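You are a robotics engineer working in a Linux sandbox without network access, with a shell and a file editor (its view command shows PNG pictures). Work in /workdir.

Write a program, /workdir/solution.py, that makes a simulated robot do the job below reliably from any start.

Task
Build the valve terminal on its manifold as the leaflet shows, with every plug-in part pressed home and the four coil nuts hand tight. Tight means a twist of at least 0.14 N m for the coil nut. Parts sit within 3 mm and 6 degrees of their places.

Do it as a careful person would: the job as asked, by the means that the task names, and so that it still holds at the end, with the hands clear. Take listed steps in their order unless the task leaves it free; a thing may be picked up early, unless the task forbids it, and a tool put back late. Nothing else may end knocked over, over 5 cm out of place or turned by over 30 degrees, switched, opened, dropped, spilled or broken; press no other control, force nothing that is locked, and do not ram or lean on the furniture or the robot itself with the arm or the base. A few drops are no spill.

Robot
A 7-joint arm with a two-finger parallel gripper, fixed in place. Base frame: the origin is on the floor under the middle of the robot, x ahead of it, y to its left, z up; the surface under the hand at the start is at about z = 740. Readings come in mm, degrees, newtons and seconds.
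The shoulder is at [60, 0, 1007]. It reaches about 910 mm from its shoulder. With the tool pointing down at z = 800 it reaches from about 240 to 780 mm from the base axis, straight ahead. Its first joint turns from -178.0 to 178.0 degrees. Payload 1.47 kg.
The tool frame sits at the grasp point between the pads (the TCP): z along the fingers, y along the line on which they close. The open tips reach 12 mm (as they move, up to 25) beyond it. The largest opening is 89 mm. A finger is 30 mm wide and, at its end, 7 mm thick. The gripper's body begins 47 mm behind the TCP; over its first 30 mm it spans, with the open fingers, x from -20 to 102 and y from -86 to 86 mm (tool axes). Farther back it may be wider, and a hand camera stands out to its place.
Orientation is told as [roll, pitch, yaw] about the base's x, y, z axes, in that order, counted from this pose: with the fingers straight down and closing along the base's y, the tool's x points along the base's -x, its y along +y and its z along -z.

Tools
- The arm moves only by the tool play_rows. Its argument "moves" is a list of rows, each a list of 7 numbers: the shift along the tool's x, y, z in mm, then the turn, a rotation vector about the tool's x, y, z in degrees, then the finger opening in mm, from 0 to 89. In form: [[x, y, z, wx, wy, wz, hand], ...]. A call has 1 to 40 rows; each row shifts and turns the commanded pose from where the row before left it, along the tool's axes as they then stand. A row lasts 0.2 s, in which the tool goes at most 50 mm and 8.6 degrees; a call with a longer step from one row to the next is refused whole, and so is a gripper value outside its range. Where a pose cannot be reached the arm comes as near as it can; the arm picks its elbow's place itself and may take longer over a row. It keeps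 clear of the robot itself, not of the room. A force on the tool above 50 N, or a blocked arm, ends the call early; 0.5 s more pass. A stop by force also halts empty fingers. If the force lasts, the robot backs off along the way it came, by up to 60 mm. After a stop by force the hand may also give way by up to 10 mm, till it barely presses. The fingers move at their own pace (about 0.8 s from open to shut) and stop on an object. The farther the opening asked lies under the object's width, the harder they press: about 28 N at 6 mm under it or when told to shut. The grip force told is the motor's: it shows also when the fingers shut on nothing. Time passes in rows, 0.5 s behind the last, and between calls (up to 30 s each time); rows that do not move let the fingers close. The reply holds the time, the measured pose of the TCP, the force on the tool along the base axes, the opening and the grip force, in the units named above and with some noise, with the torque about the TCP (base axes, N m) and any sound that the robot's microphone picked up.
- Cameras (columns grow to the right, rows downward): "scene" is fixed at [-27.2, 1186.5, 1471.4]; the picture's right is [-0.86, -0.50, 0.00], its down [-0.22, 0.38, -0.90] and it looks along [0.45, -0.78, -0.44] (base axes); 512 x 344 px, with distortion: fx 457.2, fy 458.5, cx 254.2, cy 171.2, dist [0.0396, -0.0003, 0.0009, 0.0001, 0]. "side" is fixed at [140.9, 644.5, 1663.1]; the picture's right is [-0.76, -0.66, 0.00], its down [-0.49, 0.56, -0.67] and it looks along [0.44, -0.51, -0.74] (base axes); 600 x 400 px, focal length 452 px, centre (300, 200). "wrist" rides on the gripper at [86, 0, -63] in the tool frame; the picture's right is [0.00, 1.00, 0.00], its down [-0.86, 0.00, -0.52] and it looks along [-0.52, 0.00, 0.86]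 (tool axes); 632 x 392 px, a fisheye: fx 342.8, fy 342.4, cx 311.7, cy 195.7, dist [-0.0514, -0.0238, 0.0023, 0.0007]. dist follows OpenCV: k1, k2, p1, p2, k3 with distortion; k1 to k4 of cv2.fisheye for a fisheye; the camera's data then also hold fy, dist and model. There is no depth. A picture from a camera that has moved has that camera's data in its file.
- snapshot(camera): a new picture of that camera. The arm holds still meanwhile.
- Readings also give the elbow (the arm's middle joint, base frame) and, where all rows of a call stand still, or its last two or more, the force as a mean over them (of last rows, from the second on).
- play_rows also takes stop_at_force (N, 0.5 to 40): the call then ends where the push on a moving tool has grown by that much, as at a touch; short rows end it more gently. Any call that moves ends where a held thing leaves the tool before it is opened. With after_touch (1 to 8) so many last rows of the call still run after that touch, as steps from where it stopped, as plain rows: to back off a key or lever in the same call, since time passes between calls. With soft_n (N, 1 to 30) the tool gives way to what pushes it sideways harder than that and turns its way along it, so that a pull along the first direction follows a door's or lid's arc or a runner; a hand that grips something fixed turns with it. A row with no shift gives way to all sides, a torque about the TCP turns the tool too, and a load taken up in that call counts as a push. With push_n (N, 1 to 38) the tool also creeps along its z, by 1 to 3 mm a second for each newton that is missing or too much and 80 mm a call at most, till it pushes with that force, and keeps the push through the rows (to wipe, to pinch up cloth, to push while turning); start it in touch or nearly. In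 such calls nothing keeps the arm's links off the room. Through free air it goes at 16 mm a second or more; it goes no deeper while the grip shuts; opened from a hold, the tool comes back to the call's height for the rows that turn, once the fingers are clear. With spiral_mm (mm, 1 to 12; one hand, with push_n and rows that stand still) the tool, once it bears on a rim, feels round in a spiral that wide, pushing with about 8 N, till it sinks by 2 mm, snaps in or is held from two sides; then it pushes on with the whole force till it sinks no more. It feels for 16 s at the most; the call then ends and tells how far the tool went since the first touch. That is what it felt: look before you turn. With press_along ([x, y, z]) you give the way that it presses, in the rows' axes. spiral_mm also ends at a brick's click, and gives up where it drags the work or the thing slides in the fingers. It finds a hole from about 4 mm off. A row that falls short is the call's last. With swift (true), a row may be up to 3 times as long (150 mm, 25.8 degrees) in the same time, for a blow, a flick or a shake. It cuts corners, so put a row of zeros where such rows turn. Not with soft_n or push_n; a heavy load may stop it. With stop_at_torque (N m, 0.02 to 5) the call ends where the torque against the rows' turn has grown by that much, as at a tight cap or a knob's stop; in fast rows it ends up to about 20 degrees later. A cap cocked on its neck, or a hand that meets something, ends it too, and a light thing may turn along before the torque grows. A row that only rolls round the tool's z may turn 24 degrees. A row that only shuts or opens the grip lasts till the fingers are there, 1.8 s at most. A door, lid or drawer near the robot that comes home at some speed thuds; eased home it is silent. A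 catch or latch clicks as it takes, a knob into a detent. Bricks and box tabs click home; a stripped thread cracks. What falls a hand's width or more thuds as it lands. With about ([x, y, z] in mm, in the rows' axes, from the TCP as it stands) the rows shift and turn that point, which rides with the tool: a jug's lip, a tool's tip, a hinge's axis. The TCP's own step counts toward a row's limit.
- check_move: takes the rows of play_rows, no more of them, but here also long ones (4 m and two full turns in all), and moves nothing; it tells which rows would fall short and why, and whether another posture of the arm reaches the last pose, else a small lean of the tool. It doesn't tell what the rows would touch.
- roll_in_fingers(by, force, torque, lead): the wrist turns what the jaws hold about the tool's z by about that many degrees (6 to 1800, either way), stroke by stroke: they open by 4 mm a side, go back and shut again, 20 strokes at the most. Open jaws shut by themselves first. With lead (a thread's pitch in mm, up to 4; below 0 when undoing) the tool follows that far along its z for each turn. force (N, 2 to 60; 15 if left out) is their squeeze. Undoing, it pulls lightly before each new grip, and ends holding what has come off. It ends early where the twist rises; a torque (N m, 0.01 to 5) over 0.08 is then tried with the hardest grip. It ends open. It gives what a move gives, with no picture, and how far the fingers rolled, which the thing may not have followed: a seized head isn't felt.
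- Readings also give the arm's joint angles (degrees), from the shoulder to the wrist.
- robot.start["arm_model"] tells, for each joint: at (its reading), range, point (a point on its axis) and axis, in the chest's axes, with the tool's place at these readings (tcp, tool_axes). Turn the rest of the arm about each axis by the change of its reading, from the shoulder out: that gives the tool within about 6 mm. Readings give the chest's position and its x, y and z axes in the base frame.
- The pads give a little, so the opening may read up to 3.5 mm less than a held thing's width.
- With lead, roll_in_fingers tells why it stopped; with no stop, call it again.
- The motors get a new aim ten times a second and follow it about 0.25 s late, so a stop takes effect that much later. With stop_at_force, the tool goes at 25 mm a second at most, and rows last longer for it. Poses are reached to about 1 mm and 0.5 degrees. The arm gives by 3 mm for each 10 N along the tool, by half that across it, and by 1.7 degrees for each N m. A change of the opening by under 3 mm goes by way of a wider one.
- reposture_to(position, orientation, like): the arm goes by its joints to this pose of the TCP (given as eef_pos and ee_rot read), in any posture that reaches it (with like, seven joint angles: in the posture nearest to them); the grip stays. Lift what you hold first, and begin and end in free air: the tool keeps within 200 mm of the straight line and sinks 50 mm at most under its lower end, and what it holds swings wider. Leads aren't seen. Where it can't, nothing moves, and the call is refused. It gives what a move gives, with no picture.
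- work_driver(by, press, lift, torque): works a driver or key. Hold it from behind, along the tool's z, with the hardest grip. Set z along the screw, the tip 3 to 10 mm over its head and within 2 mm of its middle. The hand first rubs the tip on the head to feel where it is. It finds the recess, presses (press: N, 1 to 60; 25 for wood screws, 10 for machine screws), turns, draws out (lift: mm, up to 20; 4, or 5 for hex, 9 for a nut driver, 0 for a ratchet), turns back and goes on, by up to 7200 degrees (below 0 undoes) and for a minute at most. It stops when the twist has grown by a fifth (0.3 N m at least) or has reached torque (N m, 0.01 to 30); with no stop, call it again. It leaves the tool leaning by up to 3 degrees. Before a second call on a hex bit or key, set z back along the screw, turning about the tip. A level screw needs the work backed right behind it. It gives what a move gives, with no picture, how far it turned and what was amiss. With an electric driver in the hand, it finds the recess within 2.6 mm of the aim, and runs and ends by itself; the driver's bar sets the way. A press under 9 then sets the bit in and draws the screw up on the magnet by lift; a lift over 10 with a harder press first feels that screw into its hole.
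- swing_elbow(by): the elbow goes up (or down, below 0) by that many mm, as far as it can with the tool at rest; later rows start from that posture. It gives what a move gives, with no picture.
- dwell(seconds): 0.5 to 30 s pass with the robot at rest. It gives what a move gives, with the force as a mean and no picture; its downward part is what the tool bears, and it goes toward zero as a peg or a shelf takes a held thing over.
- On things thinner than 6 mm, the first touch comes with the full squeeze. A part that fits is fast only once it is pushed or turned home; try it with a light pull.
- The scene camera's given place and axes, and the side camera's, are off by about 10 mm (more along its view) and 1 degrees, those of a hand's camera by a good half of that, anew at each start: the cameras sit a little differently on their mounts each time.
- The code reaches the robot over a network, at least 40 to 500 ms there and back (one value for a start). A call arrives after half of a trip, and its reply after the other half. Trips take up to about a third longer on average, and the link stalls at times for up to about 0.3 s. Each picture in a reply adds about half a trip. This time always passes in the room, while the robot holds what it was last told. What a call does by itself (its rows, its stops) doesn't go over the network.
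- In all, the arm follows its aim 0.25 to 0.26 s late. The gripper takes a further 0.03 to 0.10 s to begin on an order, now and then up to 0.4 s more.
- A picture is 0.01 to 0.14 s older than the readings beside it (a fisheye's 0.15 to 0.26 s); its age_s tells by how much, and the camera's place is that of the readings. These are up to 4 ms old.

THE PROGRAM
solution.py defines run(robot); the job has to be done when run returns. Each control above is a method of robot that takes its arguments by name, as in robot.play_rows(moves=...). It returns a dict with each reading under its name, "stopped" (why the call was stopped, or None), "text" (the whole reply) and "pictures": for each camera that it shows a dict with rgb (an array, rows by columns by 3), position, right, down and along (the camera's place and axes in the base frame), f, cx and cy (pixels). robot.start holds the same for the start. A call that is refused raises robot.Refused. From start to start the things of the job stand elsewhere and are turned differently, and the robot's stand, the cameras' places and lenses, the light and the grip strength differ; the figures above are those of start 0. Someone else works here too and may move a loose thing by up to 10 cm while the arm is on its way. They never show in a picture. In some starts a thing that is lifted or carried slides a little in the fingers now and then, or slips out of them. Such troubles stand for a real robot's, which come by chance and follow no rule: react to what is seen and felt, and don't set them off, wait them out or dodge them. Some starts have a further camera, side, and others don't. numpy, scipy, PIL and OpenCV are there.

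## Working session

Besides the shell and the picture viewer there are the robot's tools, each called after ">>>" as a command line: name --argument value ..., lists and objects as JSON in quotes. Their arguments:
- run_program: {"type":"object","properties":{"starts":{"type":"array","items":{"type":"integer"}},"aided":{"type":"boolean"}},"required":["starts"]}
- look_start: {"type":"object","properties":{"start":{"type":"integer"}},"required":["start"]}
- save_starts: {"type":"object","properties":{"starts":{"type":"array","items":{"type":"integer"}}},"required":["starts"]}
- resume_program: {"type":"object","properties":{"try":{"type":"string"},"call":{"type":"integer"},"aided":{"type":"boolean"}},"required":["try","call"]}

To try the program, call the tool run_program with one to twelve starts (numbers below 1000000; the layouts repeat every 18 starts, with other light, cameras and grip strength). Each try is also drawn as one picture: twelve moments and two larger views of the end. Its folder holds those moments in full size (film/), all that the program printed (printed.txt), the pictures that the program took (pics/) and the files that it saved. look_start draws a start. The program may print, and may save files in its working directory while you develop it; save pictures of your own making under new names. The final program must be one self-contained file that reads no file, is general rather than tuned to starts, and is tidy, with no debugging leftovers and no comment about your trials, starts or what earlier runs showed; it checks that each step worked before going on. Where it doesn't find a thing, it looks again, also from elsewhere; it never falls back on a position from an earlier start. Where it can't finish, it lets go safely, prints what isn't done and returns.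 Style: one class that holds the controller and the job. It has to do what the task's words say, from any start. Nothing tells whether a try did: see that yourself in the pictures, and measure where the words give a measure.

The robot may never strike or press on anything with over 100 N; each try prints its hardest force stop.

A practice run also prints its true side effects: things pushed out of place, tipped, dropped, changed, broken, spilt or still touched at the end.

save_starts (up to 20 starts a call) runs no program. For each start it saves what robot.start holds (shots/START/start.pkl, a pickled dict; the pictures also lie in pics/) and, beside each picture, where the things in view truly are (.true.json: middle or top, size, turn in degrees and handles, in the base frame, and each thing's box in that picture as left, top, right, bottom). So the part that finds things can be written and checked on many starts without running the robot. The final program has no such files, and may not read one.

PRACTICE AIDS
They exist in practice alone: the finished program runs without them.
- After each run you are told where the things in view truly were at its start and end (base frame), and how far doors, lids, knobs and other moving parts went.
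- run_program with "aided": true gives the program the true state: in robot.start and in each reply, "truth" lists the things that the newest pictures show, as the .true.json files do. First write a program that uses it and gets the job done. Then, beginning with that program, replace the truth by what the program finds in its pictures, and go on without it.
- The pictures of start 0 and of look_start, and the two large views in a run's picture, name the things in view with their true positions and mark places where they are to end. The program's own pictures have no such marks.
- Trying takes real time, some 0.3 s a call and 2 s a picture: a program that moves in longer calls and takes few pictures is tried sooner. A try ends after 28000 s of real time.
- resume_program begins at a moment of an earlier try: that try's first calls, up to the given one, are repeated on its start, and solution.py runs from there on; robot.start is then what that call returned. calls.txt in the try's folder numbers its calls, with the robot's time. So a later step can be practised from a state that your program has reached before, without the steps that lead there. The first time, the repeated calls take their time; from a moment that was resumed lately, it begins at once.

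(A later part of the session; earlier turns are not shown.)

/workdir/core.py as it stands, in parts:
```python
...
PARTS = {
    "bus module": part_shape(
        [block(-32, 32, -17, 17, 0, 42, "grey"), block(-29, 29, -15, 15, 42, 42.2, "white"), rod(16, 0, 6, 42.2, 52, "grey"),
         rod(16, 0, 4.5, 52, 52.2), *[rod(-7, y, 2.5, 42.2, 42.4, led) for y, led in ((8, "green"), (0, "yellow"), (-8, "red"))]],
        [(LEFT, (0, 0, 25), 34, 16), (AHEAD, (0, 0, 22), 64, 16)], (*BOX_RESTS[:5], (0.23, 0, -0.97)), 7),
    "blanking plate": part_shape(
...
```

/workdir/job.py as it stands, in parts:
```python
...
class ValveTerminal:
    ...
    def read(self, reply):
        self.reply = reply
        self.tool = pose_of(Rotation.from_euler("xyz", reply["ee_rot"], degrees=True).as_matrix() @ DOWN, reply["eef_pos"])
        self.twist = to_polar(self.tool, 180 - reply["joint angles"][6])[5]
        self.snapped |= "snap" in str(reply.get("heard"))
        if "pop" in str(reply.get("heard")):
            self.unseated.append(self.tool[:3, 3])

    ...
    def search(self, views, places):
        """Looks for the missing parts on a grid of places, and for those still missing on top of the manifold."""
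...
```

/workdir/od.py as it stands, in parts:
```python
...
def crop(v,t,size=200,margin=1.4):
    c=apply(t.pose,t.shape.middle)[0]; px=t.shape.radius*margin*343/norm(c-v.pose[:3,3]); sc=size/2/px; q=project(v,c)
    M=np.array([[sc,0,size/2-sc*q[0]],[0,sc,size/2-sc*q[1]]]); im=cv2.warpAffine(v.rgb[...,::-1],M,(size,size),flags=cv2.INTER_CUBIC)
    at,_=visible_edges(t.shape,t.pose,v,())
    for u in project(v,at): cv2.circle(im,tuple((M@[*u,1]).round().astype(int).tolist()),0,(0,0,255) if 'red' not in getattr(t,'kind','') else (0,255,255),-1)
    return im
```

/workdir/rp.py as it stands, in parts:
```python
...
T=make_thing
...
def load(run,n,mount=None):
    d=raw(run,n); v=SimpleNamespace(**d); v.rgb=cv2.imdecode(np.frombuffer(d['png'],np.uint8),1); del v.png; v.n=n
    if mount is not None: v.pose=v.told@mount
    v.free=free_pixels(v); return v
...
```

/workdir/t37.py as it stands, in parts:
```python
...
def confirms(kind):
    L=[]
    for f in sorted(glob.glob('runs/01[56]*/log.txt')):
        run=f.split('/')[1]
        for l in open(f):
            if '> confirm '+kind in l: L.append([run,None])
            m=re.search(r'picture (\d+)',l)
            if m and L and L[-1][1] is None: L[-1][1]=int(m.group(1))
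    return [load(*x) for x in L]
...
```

>>> run_program --starts '[14,15,16,19,23,28,30,35,126,20,27,29]' --aided true

```text
start 14: the program ran to its end; ended at 1583 s after 845 calls; force stops 0; side effects: none; picture: runs/017_start14/film.png
truly, at the start (base frame, mm): solenoid coil middle [772.0, -279.0, 753.0], turned 121.0 degrees; solenoid coil middle [722.0, 7.0, 753.0], turned 16.0 degrees; solenoid coil middle [606.0, -237.0, 757.0], turned -35.0 degrees; solenoid coil middle [556.0, -353.0, 757.0], turned -78.0 degrees; air valve middle [665.0, 151.0, 768.0], turned 103.0 degrees; coil nut middle [674.0, -49.0, 746.0], turned -174.0 degrees; air valve middle [388.0, 385.0, 768.0], turned 26.0 degrees; coil nut middle [389.0, -311.0, 746.0], turned -5.0 degrees; air valve middle [735.0, 200.0, 768.0], turned 164.0 degrees; coil nut middle [649.0, -336.0, 750.0], turned 159.0 degrees; air valve middle [454.0, 462.0, 768.0], turned -65.0 degrees; coil nut middle [843.0, -220.0, 746.0], turned -130.0 degrees; blanking plate middle [703.0, 467.0, 754.0], turned -37.0 degrees; bus module middle [559.0, 329.0, 770.0], turned -173.0 degrees; silencer middle [513.0, -416.0, 764.0], turned 128.0 degrees; silencer middle [663.0, 33.0, 764.0], turned -46.0 degrees
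truly, at the end (base frame, mm): solenoid coil middle [603.0, -9.0, 809.0], turned -91.0 degrees; solenoid coil middle [603.0, 37.0, 809.0], turned -90.0 degrees; solenoid coil middle [603.0, 130.0, 809.0], turned -91.0 degrees; solenoid coil middle [603.0, 175.0, 809.0], turned -91.0 degrees; air valve middle [584.0, 176.0, 802.0], turned -90.0 degrees; coil nut middle [599.0, 176.0, 828.0], turned 155.0 degrees; air valve middle [584.0, 130.0, 802.0], turned -91.0 degrees; coil nut middle [599.0, 37.0, 828.0], turned 38.0 degrees; air valve middle [584.0, 38.0, 802.0], turned -91.0 degrees; coil nut middle [599.0, 130.0, 828.0], turned -139.0 degrees; air valve middle [584.0, -8.0, 802.0], turned -91.0 degrees; coil nut middle [599.0, -8.0, 828.0], turned -2.0 degrees; blanking plate middle [584.0, 84.0, 784.0], turned -90.0 degrees; bus module middle [584.0, 225.0, 800.0], turned -90.0 degrees; silencer middle [606.0, -51.0, 786.0], turned -40.0 degrees; silencer middle [562.0, -51.0, 786.0], turned 2.0 degrees
nut: it slipped out of the fingers
nut: it slipped out of the fingers
nut: it is upside down
time 1583 cpu 48 MB 287 pics 99

start 15: the program ran to its end; ended at 1803 s after 998 calls; force stops 0; side effects: none; picture: runs/017_start15/film.png
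truly, at the start (base frame, mm): solenoid coil middle [437.0, -239.0, 753.0], turned -145.0 degrees; solenoid coil middle [645.0, -417.0, 753.0], turned 66.0 degrees; solenoid coil middle [570.0, -427.0, 753.0], turned -25.0 degrees; solenoid coil middle [720.0, -287.0, 753.0], turned 75.0 degrees; air valve middle [380.0, 148.0, 768.0], turned -91.0 degrees; coil nut middle [571.0, -234.0, 750.0], turned 50.0 degrees; air valve middle [521.0, 354.0, 772.0], turned -7.0 degrees; coil nut middle [747.0, -240.0, 746.0], turned -15.0 degrees; air valve middle [373.0, 386.0, 768.0], turned -87.0 degrees; coil nut middle [370.0, -438.0, 746.0], turned 50.0 degrees; air valve middle [626.0, 160.0, 768.0], turned 143.0 degrees; coil nut middle [677.0, 68.0, 746.0], turned 49.0 degrees; blanking plate middle [610.0, 562.0, 750.0], turned -57.0 degrees; bus module middle [781.0, 375.0, 766.0], turned 3.0 degrees; silencer middle [309.0, -68.0, 764.0], turned 124.0 degrees; silencer middle [625.0, 96.0, 764.0], turned 120.0 degrees
truly, at the end (base frame, mm): solenoid coil middle [554.0, 176.0, 809.0], turned -90.0 degrees; solenoid coil middle [553.0, 130.0, 809.0], turned -91.0 degrees; solenoid coil middle [554.0, -8.0, 809.0], turned -90.0 degrees; solenoid coil middle [553.0, 38.0, 809.0], turned -89.0 degrees; air valve middle [534.0, 176.0, 802.0], turned -91.0 degrees; coil nut middle [549.0, 176.0, 828.0], turned 140.0 degrees; air valve middle [534.0, 130.0, 802.0], turned -91.0 degrees; coil nut middle [549.0, -8.0, 828.0], turned -32.0 degrees; air valve middle [534.0, 38.0, 802.0], turned -89.0 degrees; coil nut middle [549.0, 130.0, 828.0], turned 102.0 degrees; air valve middle [534.0, -8.0, 802.0], turned -89.0 degrees; coil nut middle [549.0, 38.0, 828.0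], turned 103.0 degrees; blanking plate middle [534.0, 84.0, 784.0], turned -90.0 degrees; bus module middle [534.0, 225.0, 800.0], turned -90.0 degrees; silencer middle [512.0, -51.0, 786.0], turned 28.0 degrees; silencer middle [556.0, -51.0, 786.0], turned 171.0 degrees
blue valve: it slipped out of the fingers
coil: it slipped out of the fingers
coil: the fingers did not close on it
time 1803 cpu 63 MB 352 pics 136

start 16: the program ran to its end; ended at 1225 s after 730 calls; force stops 0; side effects: none; picture: runs/017_start16/film.png
truly, at the start (base frame, mm): solenoid coil middle [780.0, -179.0, 753.0], turned 105.0 degrees; solenoid coil middle [609.0, -456.0, 753.0], turned -65.0 degrees; solenoid coil middle [378.0, 34.0, 753.0], turned 70.0 degrees; solenoid coil middle [629.0, -51.0, 753.0], turned 138.0 degrees; air valve middle [291.0, 292.0, 768.0], turned 57.0 degrees; coil nut middle [454.0, 4.0, 746.0], turned -146.0 degrees; air valve middle [543.0, 594.0, 768.0], turned -37.0 degrees; coil nut middle [496.0, -201.0, 750.0], turned 66.0 degrees; air valve middle [626.0, 223.0, 768.0], turned -138.0 degrees; coil nut middle [409.0, -355.0, 746.0], turned 44.0 degrees; air valve middle [509.0, 462.0, 772.0], turned 179.0 degrees; coil nut middle [550.0, -332.0, 750.0], turned -38.0 degrees; blanking plate middle [638.0, 117.0, 750.0], turned 169.0 degrees; bus module middle [621.0, 470.0, 770.0], turned 20.0 degrees; silencer middle [695.0, 169.0, 764.0], turned -137.0 degrees; silencer middle [716.0, -27.0, 764.0], turned -23.0 degrees
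truly, at the end (base frame, mm): solenoid coil middle [553.0, -8.0, 809.0], turned -90.0 degrees; solenoid coil middle [554.0, 38.0, 809.0], turned -91.0 degrees; solenoid coil middle [553.0, 129.0, 809.0], turned -91.0 degrees; solenoid coil middle [553.0, 176.0, 809.0], turned -90.0 degrees; air valve middle [534.0, 176.0, 802.0], turned -90.0 degrees; coil nut middle [549.0, -8.0, 828.0], turned -25.0 degrees; air valve middle [534.0, 130.0, 802.0], turned -91.0 degrees; coil nut middle [549.0, 38.0, 828.0], turned 32.0 degrees; air valve middle [534.0, 38.0, 802.0], turned -90.0 degrees; coil nut middle [549.0, 130.0, 828.0], turned 107.0 degrees; air valve middle [534.0, -8.0, 802.0], turned -91.0 degrees; coil nut middle [549.0, 176.0, 828.0], turned -153.0 degrees; blanking plate middle [534.0, 84.0, 784.0], turned -90.0 degrees; bus module middle [534.0, 225.0, 800.0], turned -90.0 degrees; silencer middle [556.0, -51.0, 786.0], turned 164.0 degrees; silencer middle [512.0, -51.0, 786.0], turned -21.0 degrees
time 1225 cpu 40 MB 288 pics 80

start 19: the program ran to its end; ended at 1364 s after 764 calls; force stops 0; side effects: none; picture: runs/017_start19/film.png
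truly, at the start (base frame, mm): solenoid coil middle [673.0, 138.0, 753.0], turned 110.0 degrees; solenoid coil middle [637.0, 12.0, 753.0], turned -83.0 degrees; solenoid coil middle [678.0, -35.0, 753.0], turned -110.0 degrees; solenoid coil middle [494.0, -306.0, 757.0], turned -106.0 degrees; air valve middle [566.0, 403.0, 772.0], turned 49.0 degrees; coil nut middle [432.0, -97.0, 746.0], turned 103.0 degrees; air valve middle [632.0, 216.0, 768.0], turned -94.0 degrees; coil nut middle [596.0, -200.0, 750.0], turned -162.0 degrees; air valve middle [796.0, 387.0, 768.0], turned 171.0 degrees; coil nut middle [492.0, -386.0, 746.0], turned 133.0 degrees; air valve middle [693.0, 270.0, 768.0], turned -87.0 degrees; coil nut middle [417.0, -173.0, 746.0], turned -26.0 degrees; blanking plate middle [504.0, 401.0, 754.0], turned 14.0 degrees; bus module middle [474.0, 639.0, 766.0], turned 73.0 degrees; silencer middle [447.0, -153.0, 748.0], turned 59.0 degrees; silencer middle [800.0, -261.0, 764.0], turned -9.0 degrees
truly, at the end (base frame, mm): solenoid coil middle [553.0, 41.0, 809.0], turned -91.0 degrees; solenoid coil middle [554.0, 225.0, 809.0], turned -91.0 degrees; solenoid coil middle [554.0, 179.0, 809.0], turned -90.0 degrees; solenoid coil middle [554.0, 88.0, 809.0], turned -91.0 degrees; air valve middle [534.0, 226.0, 802.0], turned -91.0 degrees; coil nut middle [549.0, 88.0, 828.0], turned -32.0 degrees; air valve middle [534.0, 180.0, 802.0], turned -91.0 degrees; coil nut middle [549.0, 226.0, 828.0], turned -76.0 degrees; air valve middle [534.0, 88.0, 802.0], turned -91.0 degrees; coil nut middle [549.0, 180.0, 828.0], turned -135.0 degrees; air valve middle [534.0, 42.0, 802.0], turned -91.0 degrees; coil nut middle [549.0, 42.0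, 828.0], turned 73.0 degrees; blanking plate middle [534.0, 134.0, 784.0], turned -90.0 degrees; bus module middle [534.0, 275.0, 800.0], turned -89.0 degrees; silencer middle [512.0, -1.0, 786.0], turned -11.0 degrees; silencer middle [556.0, -1.0, 786.0], turned 67.0 degrees
bus module: it slipped out of the fingers
time 1364 cpu 41 MB 284 pics 86

start 23: the program ran to its end; ended at 1463 s after 837 calls; force stops 0; side effects: none; picture: runs/017_start23/film.png
truly, at the start (base frame, mm): solenoid coil middle [612.0, 164.0, 753.0], turned 87.0 degrees; solenoid coil middle [348.0, -234.0, 753.0], turned 130.0 degrees; solenoid coil middle [508.0, -332.0, 757.0], turned -1.0 degrees; solenoid coil middle [818.0, -187.0, 753.0], turned 160.0 degrees; air valve middle [681.0, 136.0, 768.0], turned 47.0 degrees; coil nut middle [408.0, -303.0, 746.0], turned 108.0 degrees; air valve middle [536.0, 369.0, 772.0], turned 10.0 degrees; coil nut middle [626.0, 39.0, 746.0], turned 154.0 degrees; air valve middle [783.0, 375.0, 768.0], turned -117.0 degrees; coil nut middle [555.0, -421.0, 746.0], turned -41.0 degrees; air valve middle [370.0, 294.0, 768.0], turned -20.0 degrees; coil nut middle [511.0, -127.0, 750.0], turned 36.0 degrees; blanking plate middle [645.0, 446.0, 754.0], turned -76.0 degrees; bus module middle [425.0, 390.0, 766.0], turned 144.0 degrees; silencer middle [707.0, -39.0, 764.0], turned -84.0 degrees; silencer middle [681.0, 13.0, 764.0], turned -137.0 degrees
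truly, at the end (base frame, mm): solenoid coil middle [553.0, 38.0, 809.0], turned -90.0 degrees; solenoid coil middle [554.0, 175.0, 809.0], turned -91.0 degrees; solenoid coil middle [554.0, 130.0, 809.0], turned -89.0 degrees; solenoid coil middle [554.0, -9.0, 809.0], turned -90.0 degrees; air valve middle [534.0, 176.0, 802.0], turned -91.0 degrees; coil nut middle [549.0, 38.0, 828.0], turned 156.0 degrees; air valve middle [534.0, 130.0, 802.0], turned -89.0 degrees; coil nut middle [549.0, 175.0, 828.0], turned 113.0 degrees; air valve middle [534.0, 38.0, 802.0], turned -90.0 degrees; coil nut middle [549.0, 130.0, 828.0], turned 58.0 degrees; air valve middle [534.0, -8.0, 802.0], turned -91.0 degrees; coil nut middle [549.0, -8.0, 828.0], turned -79.0 degrees; blanking plate middle [534.0, 84.0, 784.0], turned -90.0 degrees; bus module middle [534.0, 225.0, 800.0], turned -90.0 degrees; silencer middle [512.0, -51.0, 786.0], turned 112.0 degrees; silencer middle [556.0, -51.0, 786.0], turned 164.0 degrees
coil: it slipped out of the fingers
nut: there was no room to grasp it
time 1463 cpu 53 MB 287 pics 93

start 28: the program ran to its end; ended at 1799 s after 1045 calls; force stops 0; side effects: none; picture: runs/017_start28/film.png
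truly, at the start (base frame, mm): solenoid coil middle [580.0, -365.0, 753.0], turned 164.0 degrees; solenoid coil middle [638.0, -364.0, 753.0], turned -176.0 degrees; solenoid coil middle [414.0, -168.0, 753.0], turned -36.0 degrees; solenoid coil middle [528.0, -256.0, 757.0], turned -113.0 degrees; air valve middle [686.0, 226.0, 768.0], turned 6.0 degrees; coil nut middle [704.0, 84.0, 746.0], turned 151.0 degrees; air valve middle [647.0, 353.0, 768.0], turned 67.0 degrees; coil nut middle [492.0, -398.0, 746.0], turned -158.0 degrees; air valve middle [512.0, 579.0, 772.0], turned 13.0 degrees; coil nut middle [370.0, 74.0, 746.0], turned 156.0 degrees; air valve middle [710.0, 439.0, 768.0], turned -86.0 degrees; coil nut middle [643.0, 144.0, 746.0], turned -48.0 degrees; blanking plate middle [606.0, 286.0, 753.0], turned 91.0 degrees; bus module middle [370.0, 307.0, 766.0], turned 120.0 degrees; silencer middle [302.0, 69.0, 764.0], turned 53.0 degrees; silencer middle [678.0, 41.0, 764.0], turned 140.0 degrees
truly, at the end (base frame, mm): solenoid coil middle [554.0, 276.0, 809.0], turned -92.0 degrees; solenoid coil middle [553.0, 138.0, 809.0], turned -91.0 degrees; solenoid coil middle [553.0, 92.0, 809.0], turned -90.0 degrees; solenoid coil middle [554.0, 230.0, 809.0], turned -90.0 degrees; air valve middle [534.0, 276.0, 802.0], turned -91.0 degrees; coil nut middle [549.0, 276.0, 828.0], turned -78.0 degrees; air valve middle [534.0, 230.0, 802.0], turned -90.0 degrees; coil nut middle [549.0, 92.0, 828.0], turned -77.0 degrees; air valve middle [534.0, 138.0, 802.0], turned -91.0 degrees; coil nut middle [549.0, 138.0, 828.0], turned -11.0 degrees; air valve middle [534.0, 92.0, 802.0], turned -91.0 degrees; coil nut middle [549.0, 230.0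, 828.0], turned -113.0 degrees; blanking plate middle [534.0, 184.0, 784.0], turned -90.0 degrees; bus module middle [534.0, 325.0, 800.0], turned -90.0 degrees; silencer middle [512.0, 49.0, 786.0], turned -74.0 degrees; silencer middle [556.0, 49.0, 786.0], turned 119.0 degrees
coil: it slipped out of the fingers
nut: it slipped out of the fingers
nut: it slipped out of the fingers
silencer: it slipped out of the fingers
gauge: it slipped out of the fingers
time 1799 cpu 86 MB 349 pics 152

start 30: the program ran to its end; ended at 1698 s after 1038 calls; force stops 0; side effects: none; picture: runs/017_start30/film.png
truly, at the start (base frame, mm): solenoid coil middle [603.0, -110.0, 753.0], turned -81.0 degrees; solenoid coil middle [378.0, -373.0, 753.0], turned -23.0 degrees; solenoid coil middle [633.0, -171.0, 753.0], turned -112.0 degrees; solenoid coil middle [511.0, -276.0, 757.0], turned -174.0 degrees; air valve middle [583.0, 294.0, 772.0], turned -119.0 degrees; coil nut middle [632.0, -37.0, 746.0], turned 132.0 degrees; air valve middle [647.0, 485.0, 768.0], turned -134.0 degrees; coil nut middle [388.0, -441.0, 746.0], turned 112.0 degrees; air valve middle [678.0, 34.0, 768.0], turned 126.0 degrees; coil nut middle [760.0, -309.0, 746.0], turned -79.0 degrees; air valve middle [459.0, -12.0, 771.0], turned -43.0 degrees; coil nut middle [731.0, -451.0, 746.0], turned -22.0 degrees; blanking plate middle [401.0, 150.0, 750.0], turned 111.0 degrees; bus module middle [695.0, 119.0, 766.0], turned 97.0 degrees; silencer middle [717.0, -114.0, 764.0], turned 47.0 degrees; silencer middle [539.0, -521.0, 748.0], turned 177.0 degrees
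truly, at the end (base frame, mm): solenoid coil middle [553.0, -109.0, 809.0], turned -92.0 degrees; solenoid coil middle [554.0, 29.0, 809.0], turned -92.0 degrees; solenoid coil middle [553.0, -63.0, 809.0], turned -91.0 degrees; solenoid coil middle [553.0, 75.0, 809.0], turned -91.0 degrees; air valve middle [534.0, 76.0, 802.0], turned -91.0 degrees; coil nut middle [549.0, 76.0, 828.0], turned 68.0 degrees; air valve middle [534.0, 30.0, 802.0], turned -91.0 degrees; coil nut middle [549.0, 30.0, 828.0], turned 174.0 degrees; air valve middle [534.0, -62.0, 802.0], turned -91.0 degrees; coil nut middle [549.0, -63.0, 828.0], turned 56.0 degrees; air valve middle [534.0, -108.0, 802.0], turned -91.0 degrees; coil nut middle [549.0, -108.0, 828.0], turned -31.0 degrees; blanking plate middle [534.0, -16.0, 784.0], turned -90.0 degrees; bus module middle [534.0, 125.0, 800.0], turned -90.0 degrees; silencer middle [556.0, -151.0, 786.0], turned -87.0 degrees; silencer middle [512.0, -151.0, 786.0], turned -86.0 degrees
bus module: it slipped out of the fingers
bus module: it slipped out of the fingers
nut: it slipped out of the fingers
gauge: it slipped out of the fingers
time 1698 cpu 56 MB 288 pics 121

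start 35: the program ran to its end; ended at 1309 s after 826 calls; force stops 0; side effects: none; picture: runs/017_start35/film.png
truly, at the start (base frame, mm): solenoid coil middle [611.0, -213.0, 757.0], turned -158.0 degrees; solenoid coil middle [708.0, 20.0, 753.0], turned 35.0 degrees; solenoid coil middle [821.0, -313.0, 753.0], turned 165.0 degrees; solenoid coil middle [515.0, -361.0, 757.0], turned -113.0 degrees; air valve middle [554.0, 386.0, 772.0], turned -61.0 degrees; coil nut middle [367.0, -124.0, 746.0], turned 59.0 degrees; air valve middle [356.0, 492.0, 768.0], turned 142.0 degrees; coil nut middle [655.0, 20.0, 746.0], turned -21.0 degrees; air valve middle [605.0, 559.0, 768.0], turned 175.0 degrees; coil nut middle [423.0, -276.0, 746.0], turned 58.0 degrees; air valve middle [619.0, 207.0, 768.0], turned -16.0 degrees; coil nut middle [515.0, -256.0, 750.0], turned 167.0 degrees; blanking plate middle [645.0, 102.0, 750.0], turned -86.0 degrees; bus module middle [800.0, 358.0, 766.0], turned -148.0 degrees; silencer middle [484.0, 37.0, 770.0], turned 129.0 degrees; silencer middle [795.0, -227.0, 764.0], turned 61.0 degrees
truly, at the end (base frame, mm): solenoid coil middle [553.0, 37.0, 809.0], turned -91.0 degrees; solenoid coil middle [553.0, 130.0, 809.0], turned -91.0 degrees; solenoid coil middle [553.0, -8.0, 809.0], turned -90.0 degrees; solenoid coil middle [553.0, 176.0, 809.0], turned -90.0 degrees; air valve middle [534.0, 176.0, 802.0], turned -90.0 degrees; coil nut middle [549.0, -8.0, 828.0], turned -106.0 degrees; air valve middle [534.0, 130.0, 802.0], turned -91.0 degrees; coil nut middle [549.0, 176.0, 828.0], turned -90.0 degrees; air valve middle [534.0, 38.0, 802.0], turned -91.0 degrees; coil nut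 middle [549.0, 38.0, 828.0], turned -62.0 degrees; air valve middle [534.0, -8.0, 802.0], turned -91.0 degrees; coil nut middle [549.0, 130.0, 828.0], turned 78.0 degrees; blanking plate middle [534.0, 84.0, 784.0], turned -90.0 degrees; bus module middle [534.0, 225.0, 800.0], turned -90.0 degrees; silencer middle [556.0, -51.0, 786.0], turned 61.0 degrees; silencer middle [512.0, -51.0, 786.0], turned 115.0 degrees
time 1309 cpu 42 MB 287 pics 88

start 126: the program ran to its end; ended at 1434 s after 812 calls; force stops 0; side effects: none; picture: runs/017_start126/film.png
truly, at the start (base frame, mm): solenoid coil middle [682.0, -116.0, 753.0], turned 56.0 degrees; solenoid coil middle [690.0, -33.0, 753.0], turned -153.0 degrees; solenoid coil middle [832.0, -390.0, 753.0], turned 35.0 degrees; solenoid coil middle [835.0, -301.0, 753.0], turned -18.0 degrees; air valve middle [700.0, 132.0, 768.0], turned 35.0 degrees; coil nut middle [752.0, -84.0, 746.0], turned 15.0 degrees; air valve middle [670.0, 287.0, 772.0], turned 161.0 degrees; coil nut middle [683.0, 62.0, 746.0], turned 144.0 degrees; air valve middle [364.0, 317.0, 768.0], turned 44.0 degrees; coil nut middle [627.0, -278.0, 750.0], turned -140.0 degrees; air valve middle [689.0, 527.0, 768.0], turned 50.0 degrees; coil nut middle [448.0, -45.0, 746.0], turned 13.0 degrees; blanking plate middle [478.0, 27.0, 750.0], turned 90.0 degrees; bus module middle [658.0, 211.0, 769.0], turned 117.0 degrees; silencer middle [533.0, -101.0, 770.0], turned -104.0 degrees; silencer middle [469.0, -265.0, 764.0], turned 42.0 degrees
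truly, at the end (base frame, mm): solenoid coil middle [604.0, 80.0, 809.0], turned -90.0 degrees; solenoid coil middle [603.0, 126.0, 809.0], turned -91.0 degrees; solenoid coil middle [603.0, -59.0, 809.0], turned -90.0 degrees; solenoid coil middle [604.0, -12.0, 809.0], turned -89.0 degrees; air valve middle [584.0, 126.0, 802.0], turned -91.0 degrees; coil nut middle [599.0, -58.0, 828.0], turned -87.0 degrees; air valve middle [584.0, 80.0, 802.0], turned -91.0 degrees; coil nut middle [599.0, -12.0, 828.0], turned 88.0 degrees; air valve middle [584.0, -12.0, 802.0], turned -89.0 degrees; coil nut middle [599.0, 126.0, 828.0], turned 145.0 degrees; air valve middle [584.0, -58.0, 802.0], turned -91.0 degrees; coil nut middle [599.0, 80.0, 828.0], turned 26.0 degrees; blanking plate middle [584.0, 34.0, 784.0], turned -90.0 degrees; bus module middle [584.0, 175.0, 800.0], turned -90.0 degrees; silencer middle [562.0, -101.0, 786.0], turned -55.0 degrees; silencer middle [606.0, -101.0, 786.0], turned 16.0 degrees
coil: it slipped out of the fingers
time 1434 cpu 45 MB 287 pics 91

start 20: the program ran to its end; ended at 1382 s after 815 calls; force stops 0; side effects: none; picture: runs/017_start20/film.png
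truly, at the start (base frame, mm): solenoid coil middle [334.0, -148.0, 753.0], turned 160.0 degrees; solenoid coil middle [409.0, -195.0, 753.0], turned 125.0 degrees; solenoid coil middle [512.0, -283.0, 757.0], turned 138.0 degrees; solenoid coil middle [783.0, -313.0, 753.0], turned -25.0 degrees; air valve middle [375.0, 182.0, 768.0], turned 132.0 degrees; coil nut middle [492.0, -341.0, 750.0], turned 174.0 degrees; air valve middle [655.0, 188.0, 768.0], turned -30.0 degrees; coil nut middle [612.0, -162.0, 746.0], turned 77.0 degrees; air valve middle [800.0, 414.0, 768.0], turned 114.0 degrees; coil nut middle [672.0, 27.0, 746.0], turned 56.0 degrees; air valve middle [476.0, 431.0, 772.0], turned 98.0 degrees; coil nut middle [420.0, -398.0, 746.0], turned -82.0 degrees; blanking plate middle [420.0, 80.0, 750.0], turned 167.0 degrees; bus module middle [785.0, 280.0, 766.0], turned 63.0 degrees; silencer middle [386.0, -350.0, 764.0], turned -6.0 degrees; silencer middle [445.0, 17.0, 764.0], turned -142.0 degrees
truly, at the end (base frame, mm): solenoid coil middle [553.0, -12.0, 809.0], turned -90.0 degrees; solenoid coil middle [553.0, 126.0, 809.0], turned -90.0 degrees; solenoid coil middle [553.0, 80.0, 809.0], turned -88.0 degrees; solenoid coil middle [553.0, -59.0, 809.0], turned -90.0 degrees; air valve middle [534.0, 126.0, 802.0], turned -91.0 degrees; coil nut middle [549.0, -58.0, 828.0], turned 120.0 degrees; air valve middle [534.0, 80.0, 802.0], turned -89.0 degrees; coil nut middle [549.0, 126.0, 828.0], turned 73.0 degrees; air valve middle [534.0, -12.0, 802.0], turned -91.0 degrees; coil nut middle [549.0, 80.0, 828.0], turned -30.0 degrees; air valve middle [534.0, -58.0, 802.0], turned -90.0 degrees; coil nut middle [549.0, -12.0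, 828.0], turned 153.0 degrees; blanking plate middle [534.0, 34.0, 784.0], turned -90.0 degrees; bus module middle [534.0, 175.0, 800.0], turned -90.0 degrees; silencer middle [512.0, -101.0, 786.0], turned -56.0 degrees; silencer middle [556.0, -101.0, 786.0], turned 10.0 degrees
time 1382 cpu 41 MB 287 pics 83

start 27: the program ran to its end; ended at 1438 s after 845 calls; force stops 0; side effects: none; picture: runs/017_start27/film.png
truly, at the start (base frame, mm): solenoid coil middle [645.0, -18.0, 753.0], turned -167.0 degrees; solenoid coil middle [788.0, -406.0, 753.0], turned -96.0 degrees; solenoid coil middle [585.0, -490.0, 753.0], turned -157.0 degrees; solenoid coil middle [393.0, -198.0, 753.0], turned -17.0 degrees; air valve middle [406.0, 395.0, 768.0], turned -78.0 degrees; coil nut middle [761.0, -267.0, 746.0], turned -131.0 degrees; air valve middle [816.0, 339.0, 768.0], turned -176.0 degrees; coil nut middle [701.0, -117.0, 746.0], turned -70.0 degrees; air valve middle [774.0, 474.0, 768.0], turned 159.0 degrees; coil nut middle [444.0, -285.0, 746.0], turned -178.0 degrees; air valve middle [420.0, 242.0, 768.0], turned 137.0 degrees; coil nut middle [586.0, -361.0, 750.0], turned -11.0 degrees; blanking plate middle [621.0, 194.0, 750.0], turned 161.0 degrees; bus module middle [460.0, 566.0, 766.0], turned -172.0 degrees; silencer middle [653.0, 33.0, 764.0], turned 100.0 degrees; silencer middle [425.0, -5.0, 764.0], turned 19.0 degrees
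truly, at the end (base frame, mm): solenoid coil middle [554.0, 129.0, 809.0], turned -92.0 degrees; solenoid coil middle [553.0, -9.0, 809.0], turned -91.0 degrees; solenoid coil middle [554.0, 37.0, 809.0], turned -91.0 degrees; solenoid coil middle [553.0, 175.0, 809.0], turned -91.0 degrees; air valve middle [534.0, 176.0, 802.0], turned -91.0 degrees; coil nut middle [549.0, -9.0, 828.0], turned -144.0 degrees; air valve middle [534.0, 130.0, 802.0], turned -91.0 degrees; coil nut middle [549.0, 175.0, 828.0], turned -124.0 degrees; air valve middle [534.0, 38.0, 802.0], turned -91.0 degrees; coil nut middle [549.0, 130.0, 828.0], turned 170.0 degrees; air valve middle [534.0, -8.0, 802.0], turned -91.0 degrees; coil nut middle [549.0, 38.0, 828.0], turned 14.0 degrees; blanking plate middle [534.0, 84.0, 784.0], turned -90.0 degrees; bus module middle [534.0, 225.0, 800.0], turned -90.0 degrees; silencer middle [512.0, -51.0, 786.0], turned -166.0 degrees; silencer middle [556.0, -51.0, 786.0], turned 160.0 degrees
time 1438 cpu 42 MB 287 pics 88

start 29: the program ran to its end; ended at 1418 s after 742 calls; force stops 0; side effects: none; picture: runs/017_start29/film.png
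truly, at the start (base frame, mm): solenoid coil middle [378.0, -405.0, 753.0], turned -57.0 degrees; solenoid coil middle [763.0, -424.0, 753.0], turned 5.0 degrees; solenoid coil middle [375.0, -606.0, 753.0], turned -155.0 degrees; solenoid coil middle [541.0, -552.0, 757.0], turned -88.0 degrees; air valve middle [374.0, 83.0, 768.0], turned -130.0 degrees; coil nut middle [633.0, -148.0, 746.0], turned 97.0 degrees; air valve middle [527.0, 239.0, 772.0], turned -174.0 degrees; coil nut middle [686.0, -147.0, 746.0], turned 65.0 degrees; air valve middle [508.0, 120.0, 772.0], turned -61.0 degrees; coil nut middle [433.0, -307.0, 746.0], turned -90.0 degrees; air valve middle [610.0, 268.0, 772.0], turned -116.0 degrees; coil nut middle [429.0, -626.0, 746.0], turned -33.0 degrees; blanking plate middle [725.0, 186.0, 750.0], turned 170.0 degrees; bus module middle [379.0, 174.0, 766.0], turned 0.0 degrees; silencer middle [668.0, -263.0, 764.0], turned 128.0 degrees; silencer middle [488.0, -250.0, 770.0], turned 24.0 degrees
truly, at the end (base frame, mm): solenoid coil middle [553.0, -71.0, 809.0], turned -90.0 degrees; solenoid coil middle [553.0, -209.0, 809.0], turned -91.0 degrees; solenoid coil middle [553.0, -25.0, 809.0], turned -90.0 degrees; solenoid coil middle [554.0, -163.0, 809.0], turned -90.0 degrees; air valve middle [534.0, -24.0, 802.0], turned -91.0 degrees; coil nut middle [549.0, -24.0, 828.0], turned 1.0 degrees; air valve middle [534.0, -70.0, 802.0], turned -91.0 degrees; coil nut middle [549.0, -70.0, 828.0], turned 160.0 degrees; air valve middle [534.0, -162.0, 802.0], turned -90.0 degrees; coil nut middle [549.0, -162.0, 828.0], turned -50.0 degrees; air valve middle [534.0, -208.0, 802.0], turned -90.0 degrees; coil nut middle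 [549.0, -208.0, 828.0], turned -34.0 degrees; blanking plate middle [534.0, -116.0, 784.0], turned -90.0 degrees; bus module middle [534.0, 25.0, 800.0], turned -90.0 degrees; silencer middle [556.0, -251.0, 786.0], turned 15.0 degrees; silencer middle [512.0, -251.0, 786.0], turned -177.0 degrees
time 1418 cpu 39 MB 284 pics 79
```

```bash
cd /workdir; cp job.py job_v4.py; cp core.py core_v4.py; cp find.py find_v4.py; cp plan.py plan_v4.py
cat > chk.py <<'E'
"""chk.py RUN: per start, last pop/snap state, final nut torque, gauge inspect"""
import sys,glob,re
for f in sorted(glob.glob(f'/workdir/runs/{sys.argv[1]}_start*/log.txt')):
    L=open(f).read().split('\n'); out=[]; ev=''
    for i,l in enumerate(L):
        if "'stop_at_torque': 0.17" in l: out.append(('T' if 'STOP' in l else 't')+re.search(r'Tz (\S+)',l).group(1))
        if '====' in l: ev+=' '+l.split()[4][:2]+':'
        if '> press' in l: ev+='P'
        h=re.search(r"'heard': '([^']*)'",l)
        if h: ev+=''.join({'snap':'s','pop':'o','thud':'!'}.get(w,'?'+w) for w in re.findall(r'\w+',h.group(1)))
    g=[l.split('inspect')[1].split()[0] for a,l in zip(L,L[0:]) if '< inspect' in l][-3:]
    print(f.split('/')[3],out,g,'\n   ',ev)
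E
python3 chk.py 017
```

```text
017_start126 ['T-0.07', 'T-0.06', 'T-0.12', 'T-0.06'] ['0.7', '-0.7', '0.5'] 
     bu:s bl:s bl:s gr:s ye:s re: re:s co: co: co: co: co: co: co: nu:osP nu:osP nu:ososP nu:osP si:s si:s ga: ga:s
017_start14 ['T0.02', 'T-0.02', 'T-0.04', 'T-0.12'] ['0.4', '-0.1', '0.3'] 
     bu:s bl:s bl:s gr:s ye:s re:s co: co: co:osP co: co: nu:osoPs nu:osoPs nu:osP nu: nu: nu: nu: nu: nu: nu:osososP si:s si:s ga:s
017_start15 ['T-0.07', 'T-0.07', 'T-0.08', 'T-0.01'] ['0.5', '0.6', '0.1'] 
     bu: bu:s bl:s bl: bl: bl:s gr:s ye:s re:s co: co:osP co: co:osP co: co: co: nu:osP nu:osP nu:osososP nu:ososP si:s si:s ga:s
017_start16 ['T-0.06', 'T-0.12', 'T-0.06', 'T-0.01'] ['0.3', '0.2', '-0.5'] 
     bu:s bl:s bl:s gr: gr:s ye:s re:s co:osP co: co: co: nu:osososP nu:ososP nu:ososP nu:ososP si:s si:s ga:s
017_start19 ['T-0.15', 'T0.0', 'T-0.03', 'T-0.12'] ['1.0', '-0.3', '0.4'] 
     bu: bu:s bl:s bl:s gr:s ye: ye:s re:s co: co: co: co: nu:osP nu:ososoPs nu:osoPs nu:ososP si:s si:s ga:s
017_start20 ['T-0.06', 'T-0.13', 'T-0.09', 'T-0.09'] ['0.6', '0.9', '1.0'] 
     bu: bu:s bl:s bl:s gr:s ye: ye:s re:s co:osP co:osP co:osP co: co: nu:ososP nu:ososP nu:osP nu:ososP si:s si:s ga:s
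017_start23 ['T-0.06', 'T-0.09', 'T-0.11', 'T-0.12'] ['-0.1', '0.9', '1.0'] 
     bu:s bl:s bl:s gr:s ye: ye:s re:s co: co: co: co:osP co: co: nu:ososP nu:ososP nu:ososP nu: nu:ososP si:s si:s ga:s
017_start27 ['T-0.05', 'T0.01', 'T0.02', 'T0.13'] ['0.5', '0.3', '2.2'] 
     bu:s bl:s bl:s gr: gr:s ye: ye:s re:s co:osP co: co:osP co: co:osP nu:ososP nu:ososP nu:oPs nu:ososP si:s si:s ga:s
017_start28 ['T-0.06', 'T-0.09', 'T-0.05', 'T0.03'] ['0.4', '0.2', '0.8'] 
     bu:s bl:s bl:s gr:s ye:s re:s co: co:osP co: co:osP co: co: nu:osP nu: nu:osP nu: nu: nu:osP nu:osP si: si:s si:s ga: ga: ga:s
017_start29 ['T0.04', 'T0.02', 'T-0.09', 'T-0.16'] ['0.5', '-0.1', '0.4'] 
     bu:s bl:s bl:s gr:s ye:s re:s co:osP co: co: co: co:osP nu:osososP nu:ososoPs nu:ososP nu:osP si:s si:s ga:s
017_start30 ['T-0.13', 'T0.0', 'T-0.03', 'T-0.09'] ['0.3', '-1.9', '-0.5'] 
     bu: bu: bu: bu: bu: bu:s bl:s bl:s gr: gr:s ye:s re:s co:osP co: co:osP co: nu:osP nu:osoPs nu: nu:osP nu: nu: nu: nu:osP si:s si: si:s ga: ga: ga:s
017_start35 ['T0.0', 'T-0.13', 'T-0.09', 'T-0.07'] ['0.4', '0.2', '2.0'] 
     bu: bu:s bl:s bl:s gr:s ye: ye:s re:s co:osP co: co:osP co: co:osP nu:osososP nu:osP nu:ososP nu:ososP si:s si:s ga:s
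```

```bash
cd /workdir; export OMP_NUM_THREADS=1; cat > t41.py <<'E'
from rp import *
import re,sys,collections
S=collections.defaultdict(list); tiles=[]
for f in sorted(glob.glob(f'runs/{sys.argv[1]}_start*/log.txt')):
    run=f.split('/')[1]; last=None
    for l in open(f):
        m=re.search(r'> inspect (.*?) \[',l)
        if m: kind=m.group(1)
        m=re.search(r'picture (\d+)',l)
        if m: pic=int(m.group(1))
        m=re.search(r'< inspect (\S+)',l)
        if m:
            S[kind.split()[-1]].append(float(m.group(1)))
            if abs(float(m.group(1)))>1.6: print(run,pic,kind,l[l.index('<'):].strip()[:130])
            if kind=='gauge': last=pic
    v=load(run,last); t=T(PARTS['gauge'],v.subject[1],'gauge'); im=crop(v,t,300,2.2); cv2.putText(im,run[4:],(4,16),0,.55,(0,255,0),1); tiles.append(im)
for k,a in S.items(): a=np.array(a); a=a[abs(a)<5]; print(k,len(a),a.mean().round(1),a.std().round(1),a.min(),a.max())
while len(tiles)%4: tiles.append(0*tiles[0])
cv2.imwrite('v/m.png',np.vstack([np.hstack(tiles[i:i+4]) for i in range(0,len(tiles),4)]))
E
python3 t41.py 017
```

```text
017_start15 38 blue valve < inspect inf [  3.8 -34.1 100.    0.7   6.9] ERR [-91.8  15.8  33.8] yaw 127.0 tilt 0/0 cpu 1.0
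017_start27 88 green valve < inspect 2.2 [61.3 38.6 68.1  2.2 -1.8] ERR [ 0.1 -0.2  0.1] yaw 0.9 tilt 0/0 cpu 0.2
017_start28 103 nut < inspect inf [ 20.8 -39.   99.   -2.2   0. ] ERR [  0.1 -46.2   0.5] yaw 0.0 tilt 0/0 cpu 0.9
017_start30 120 coil < inspect -1.9 [81.  45.3 61.2 -1.9 -0.6] ERR [ 0.5  0.8 -0. ] yaw 1.0 tilt 0/0 cpu 0.2
017_start35 88 green valve < inspect 2.0 [56.8 42.4 69.3  2.  -1. ] ERR [ 0.  -0.2 -0.4] yaw 1.0 tilt 0/0 cpu 0.2
module 15 0.3 0.2 -0.2 0.6
plate 17 -0.1 0.3 -0.5 0.3
valve 55 0.2 0.5 -0.7 2.2
coil 53 0.2 0.5 -1.9 1.0
nut 54 -0.1 0.3 -0.8 0.4
silencer 24 0.3 0.4 -0.5 1.1
gauge 24 0.5 0.2 0.2 0.9
```

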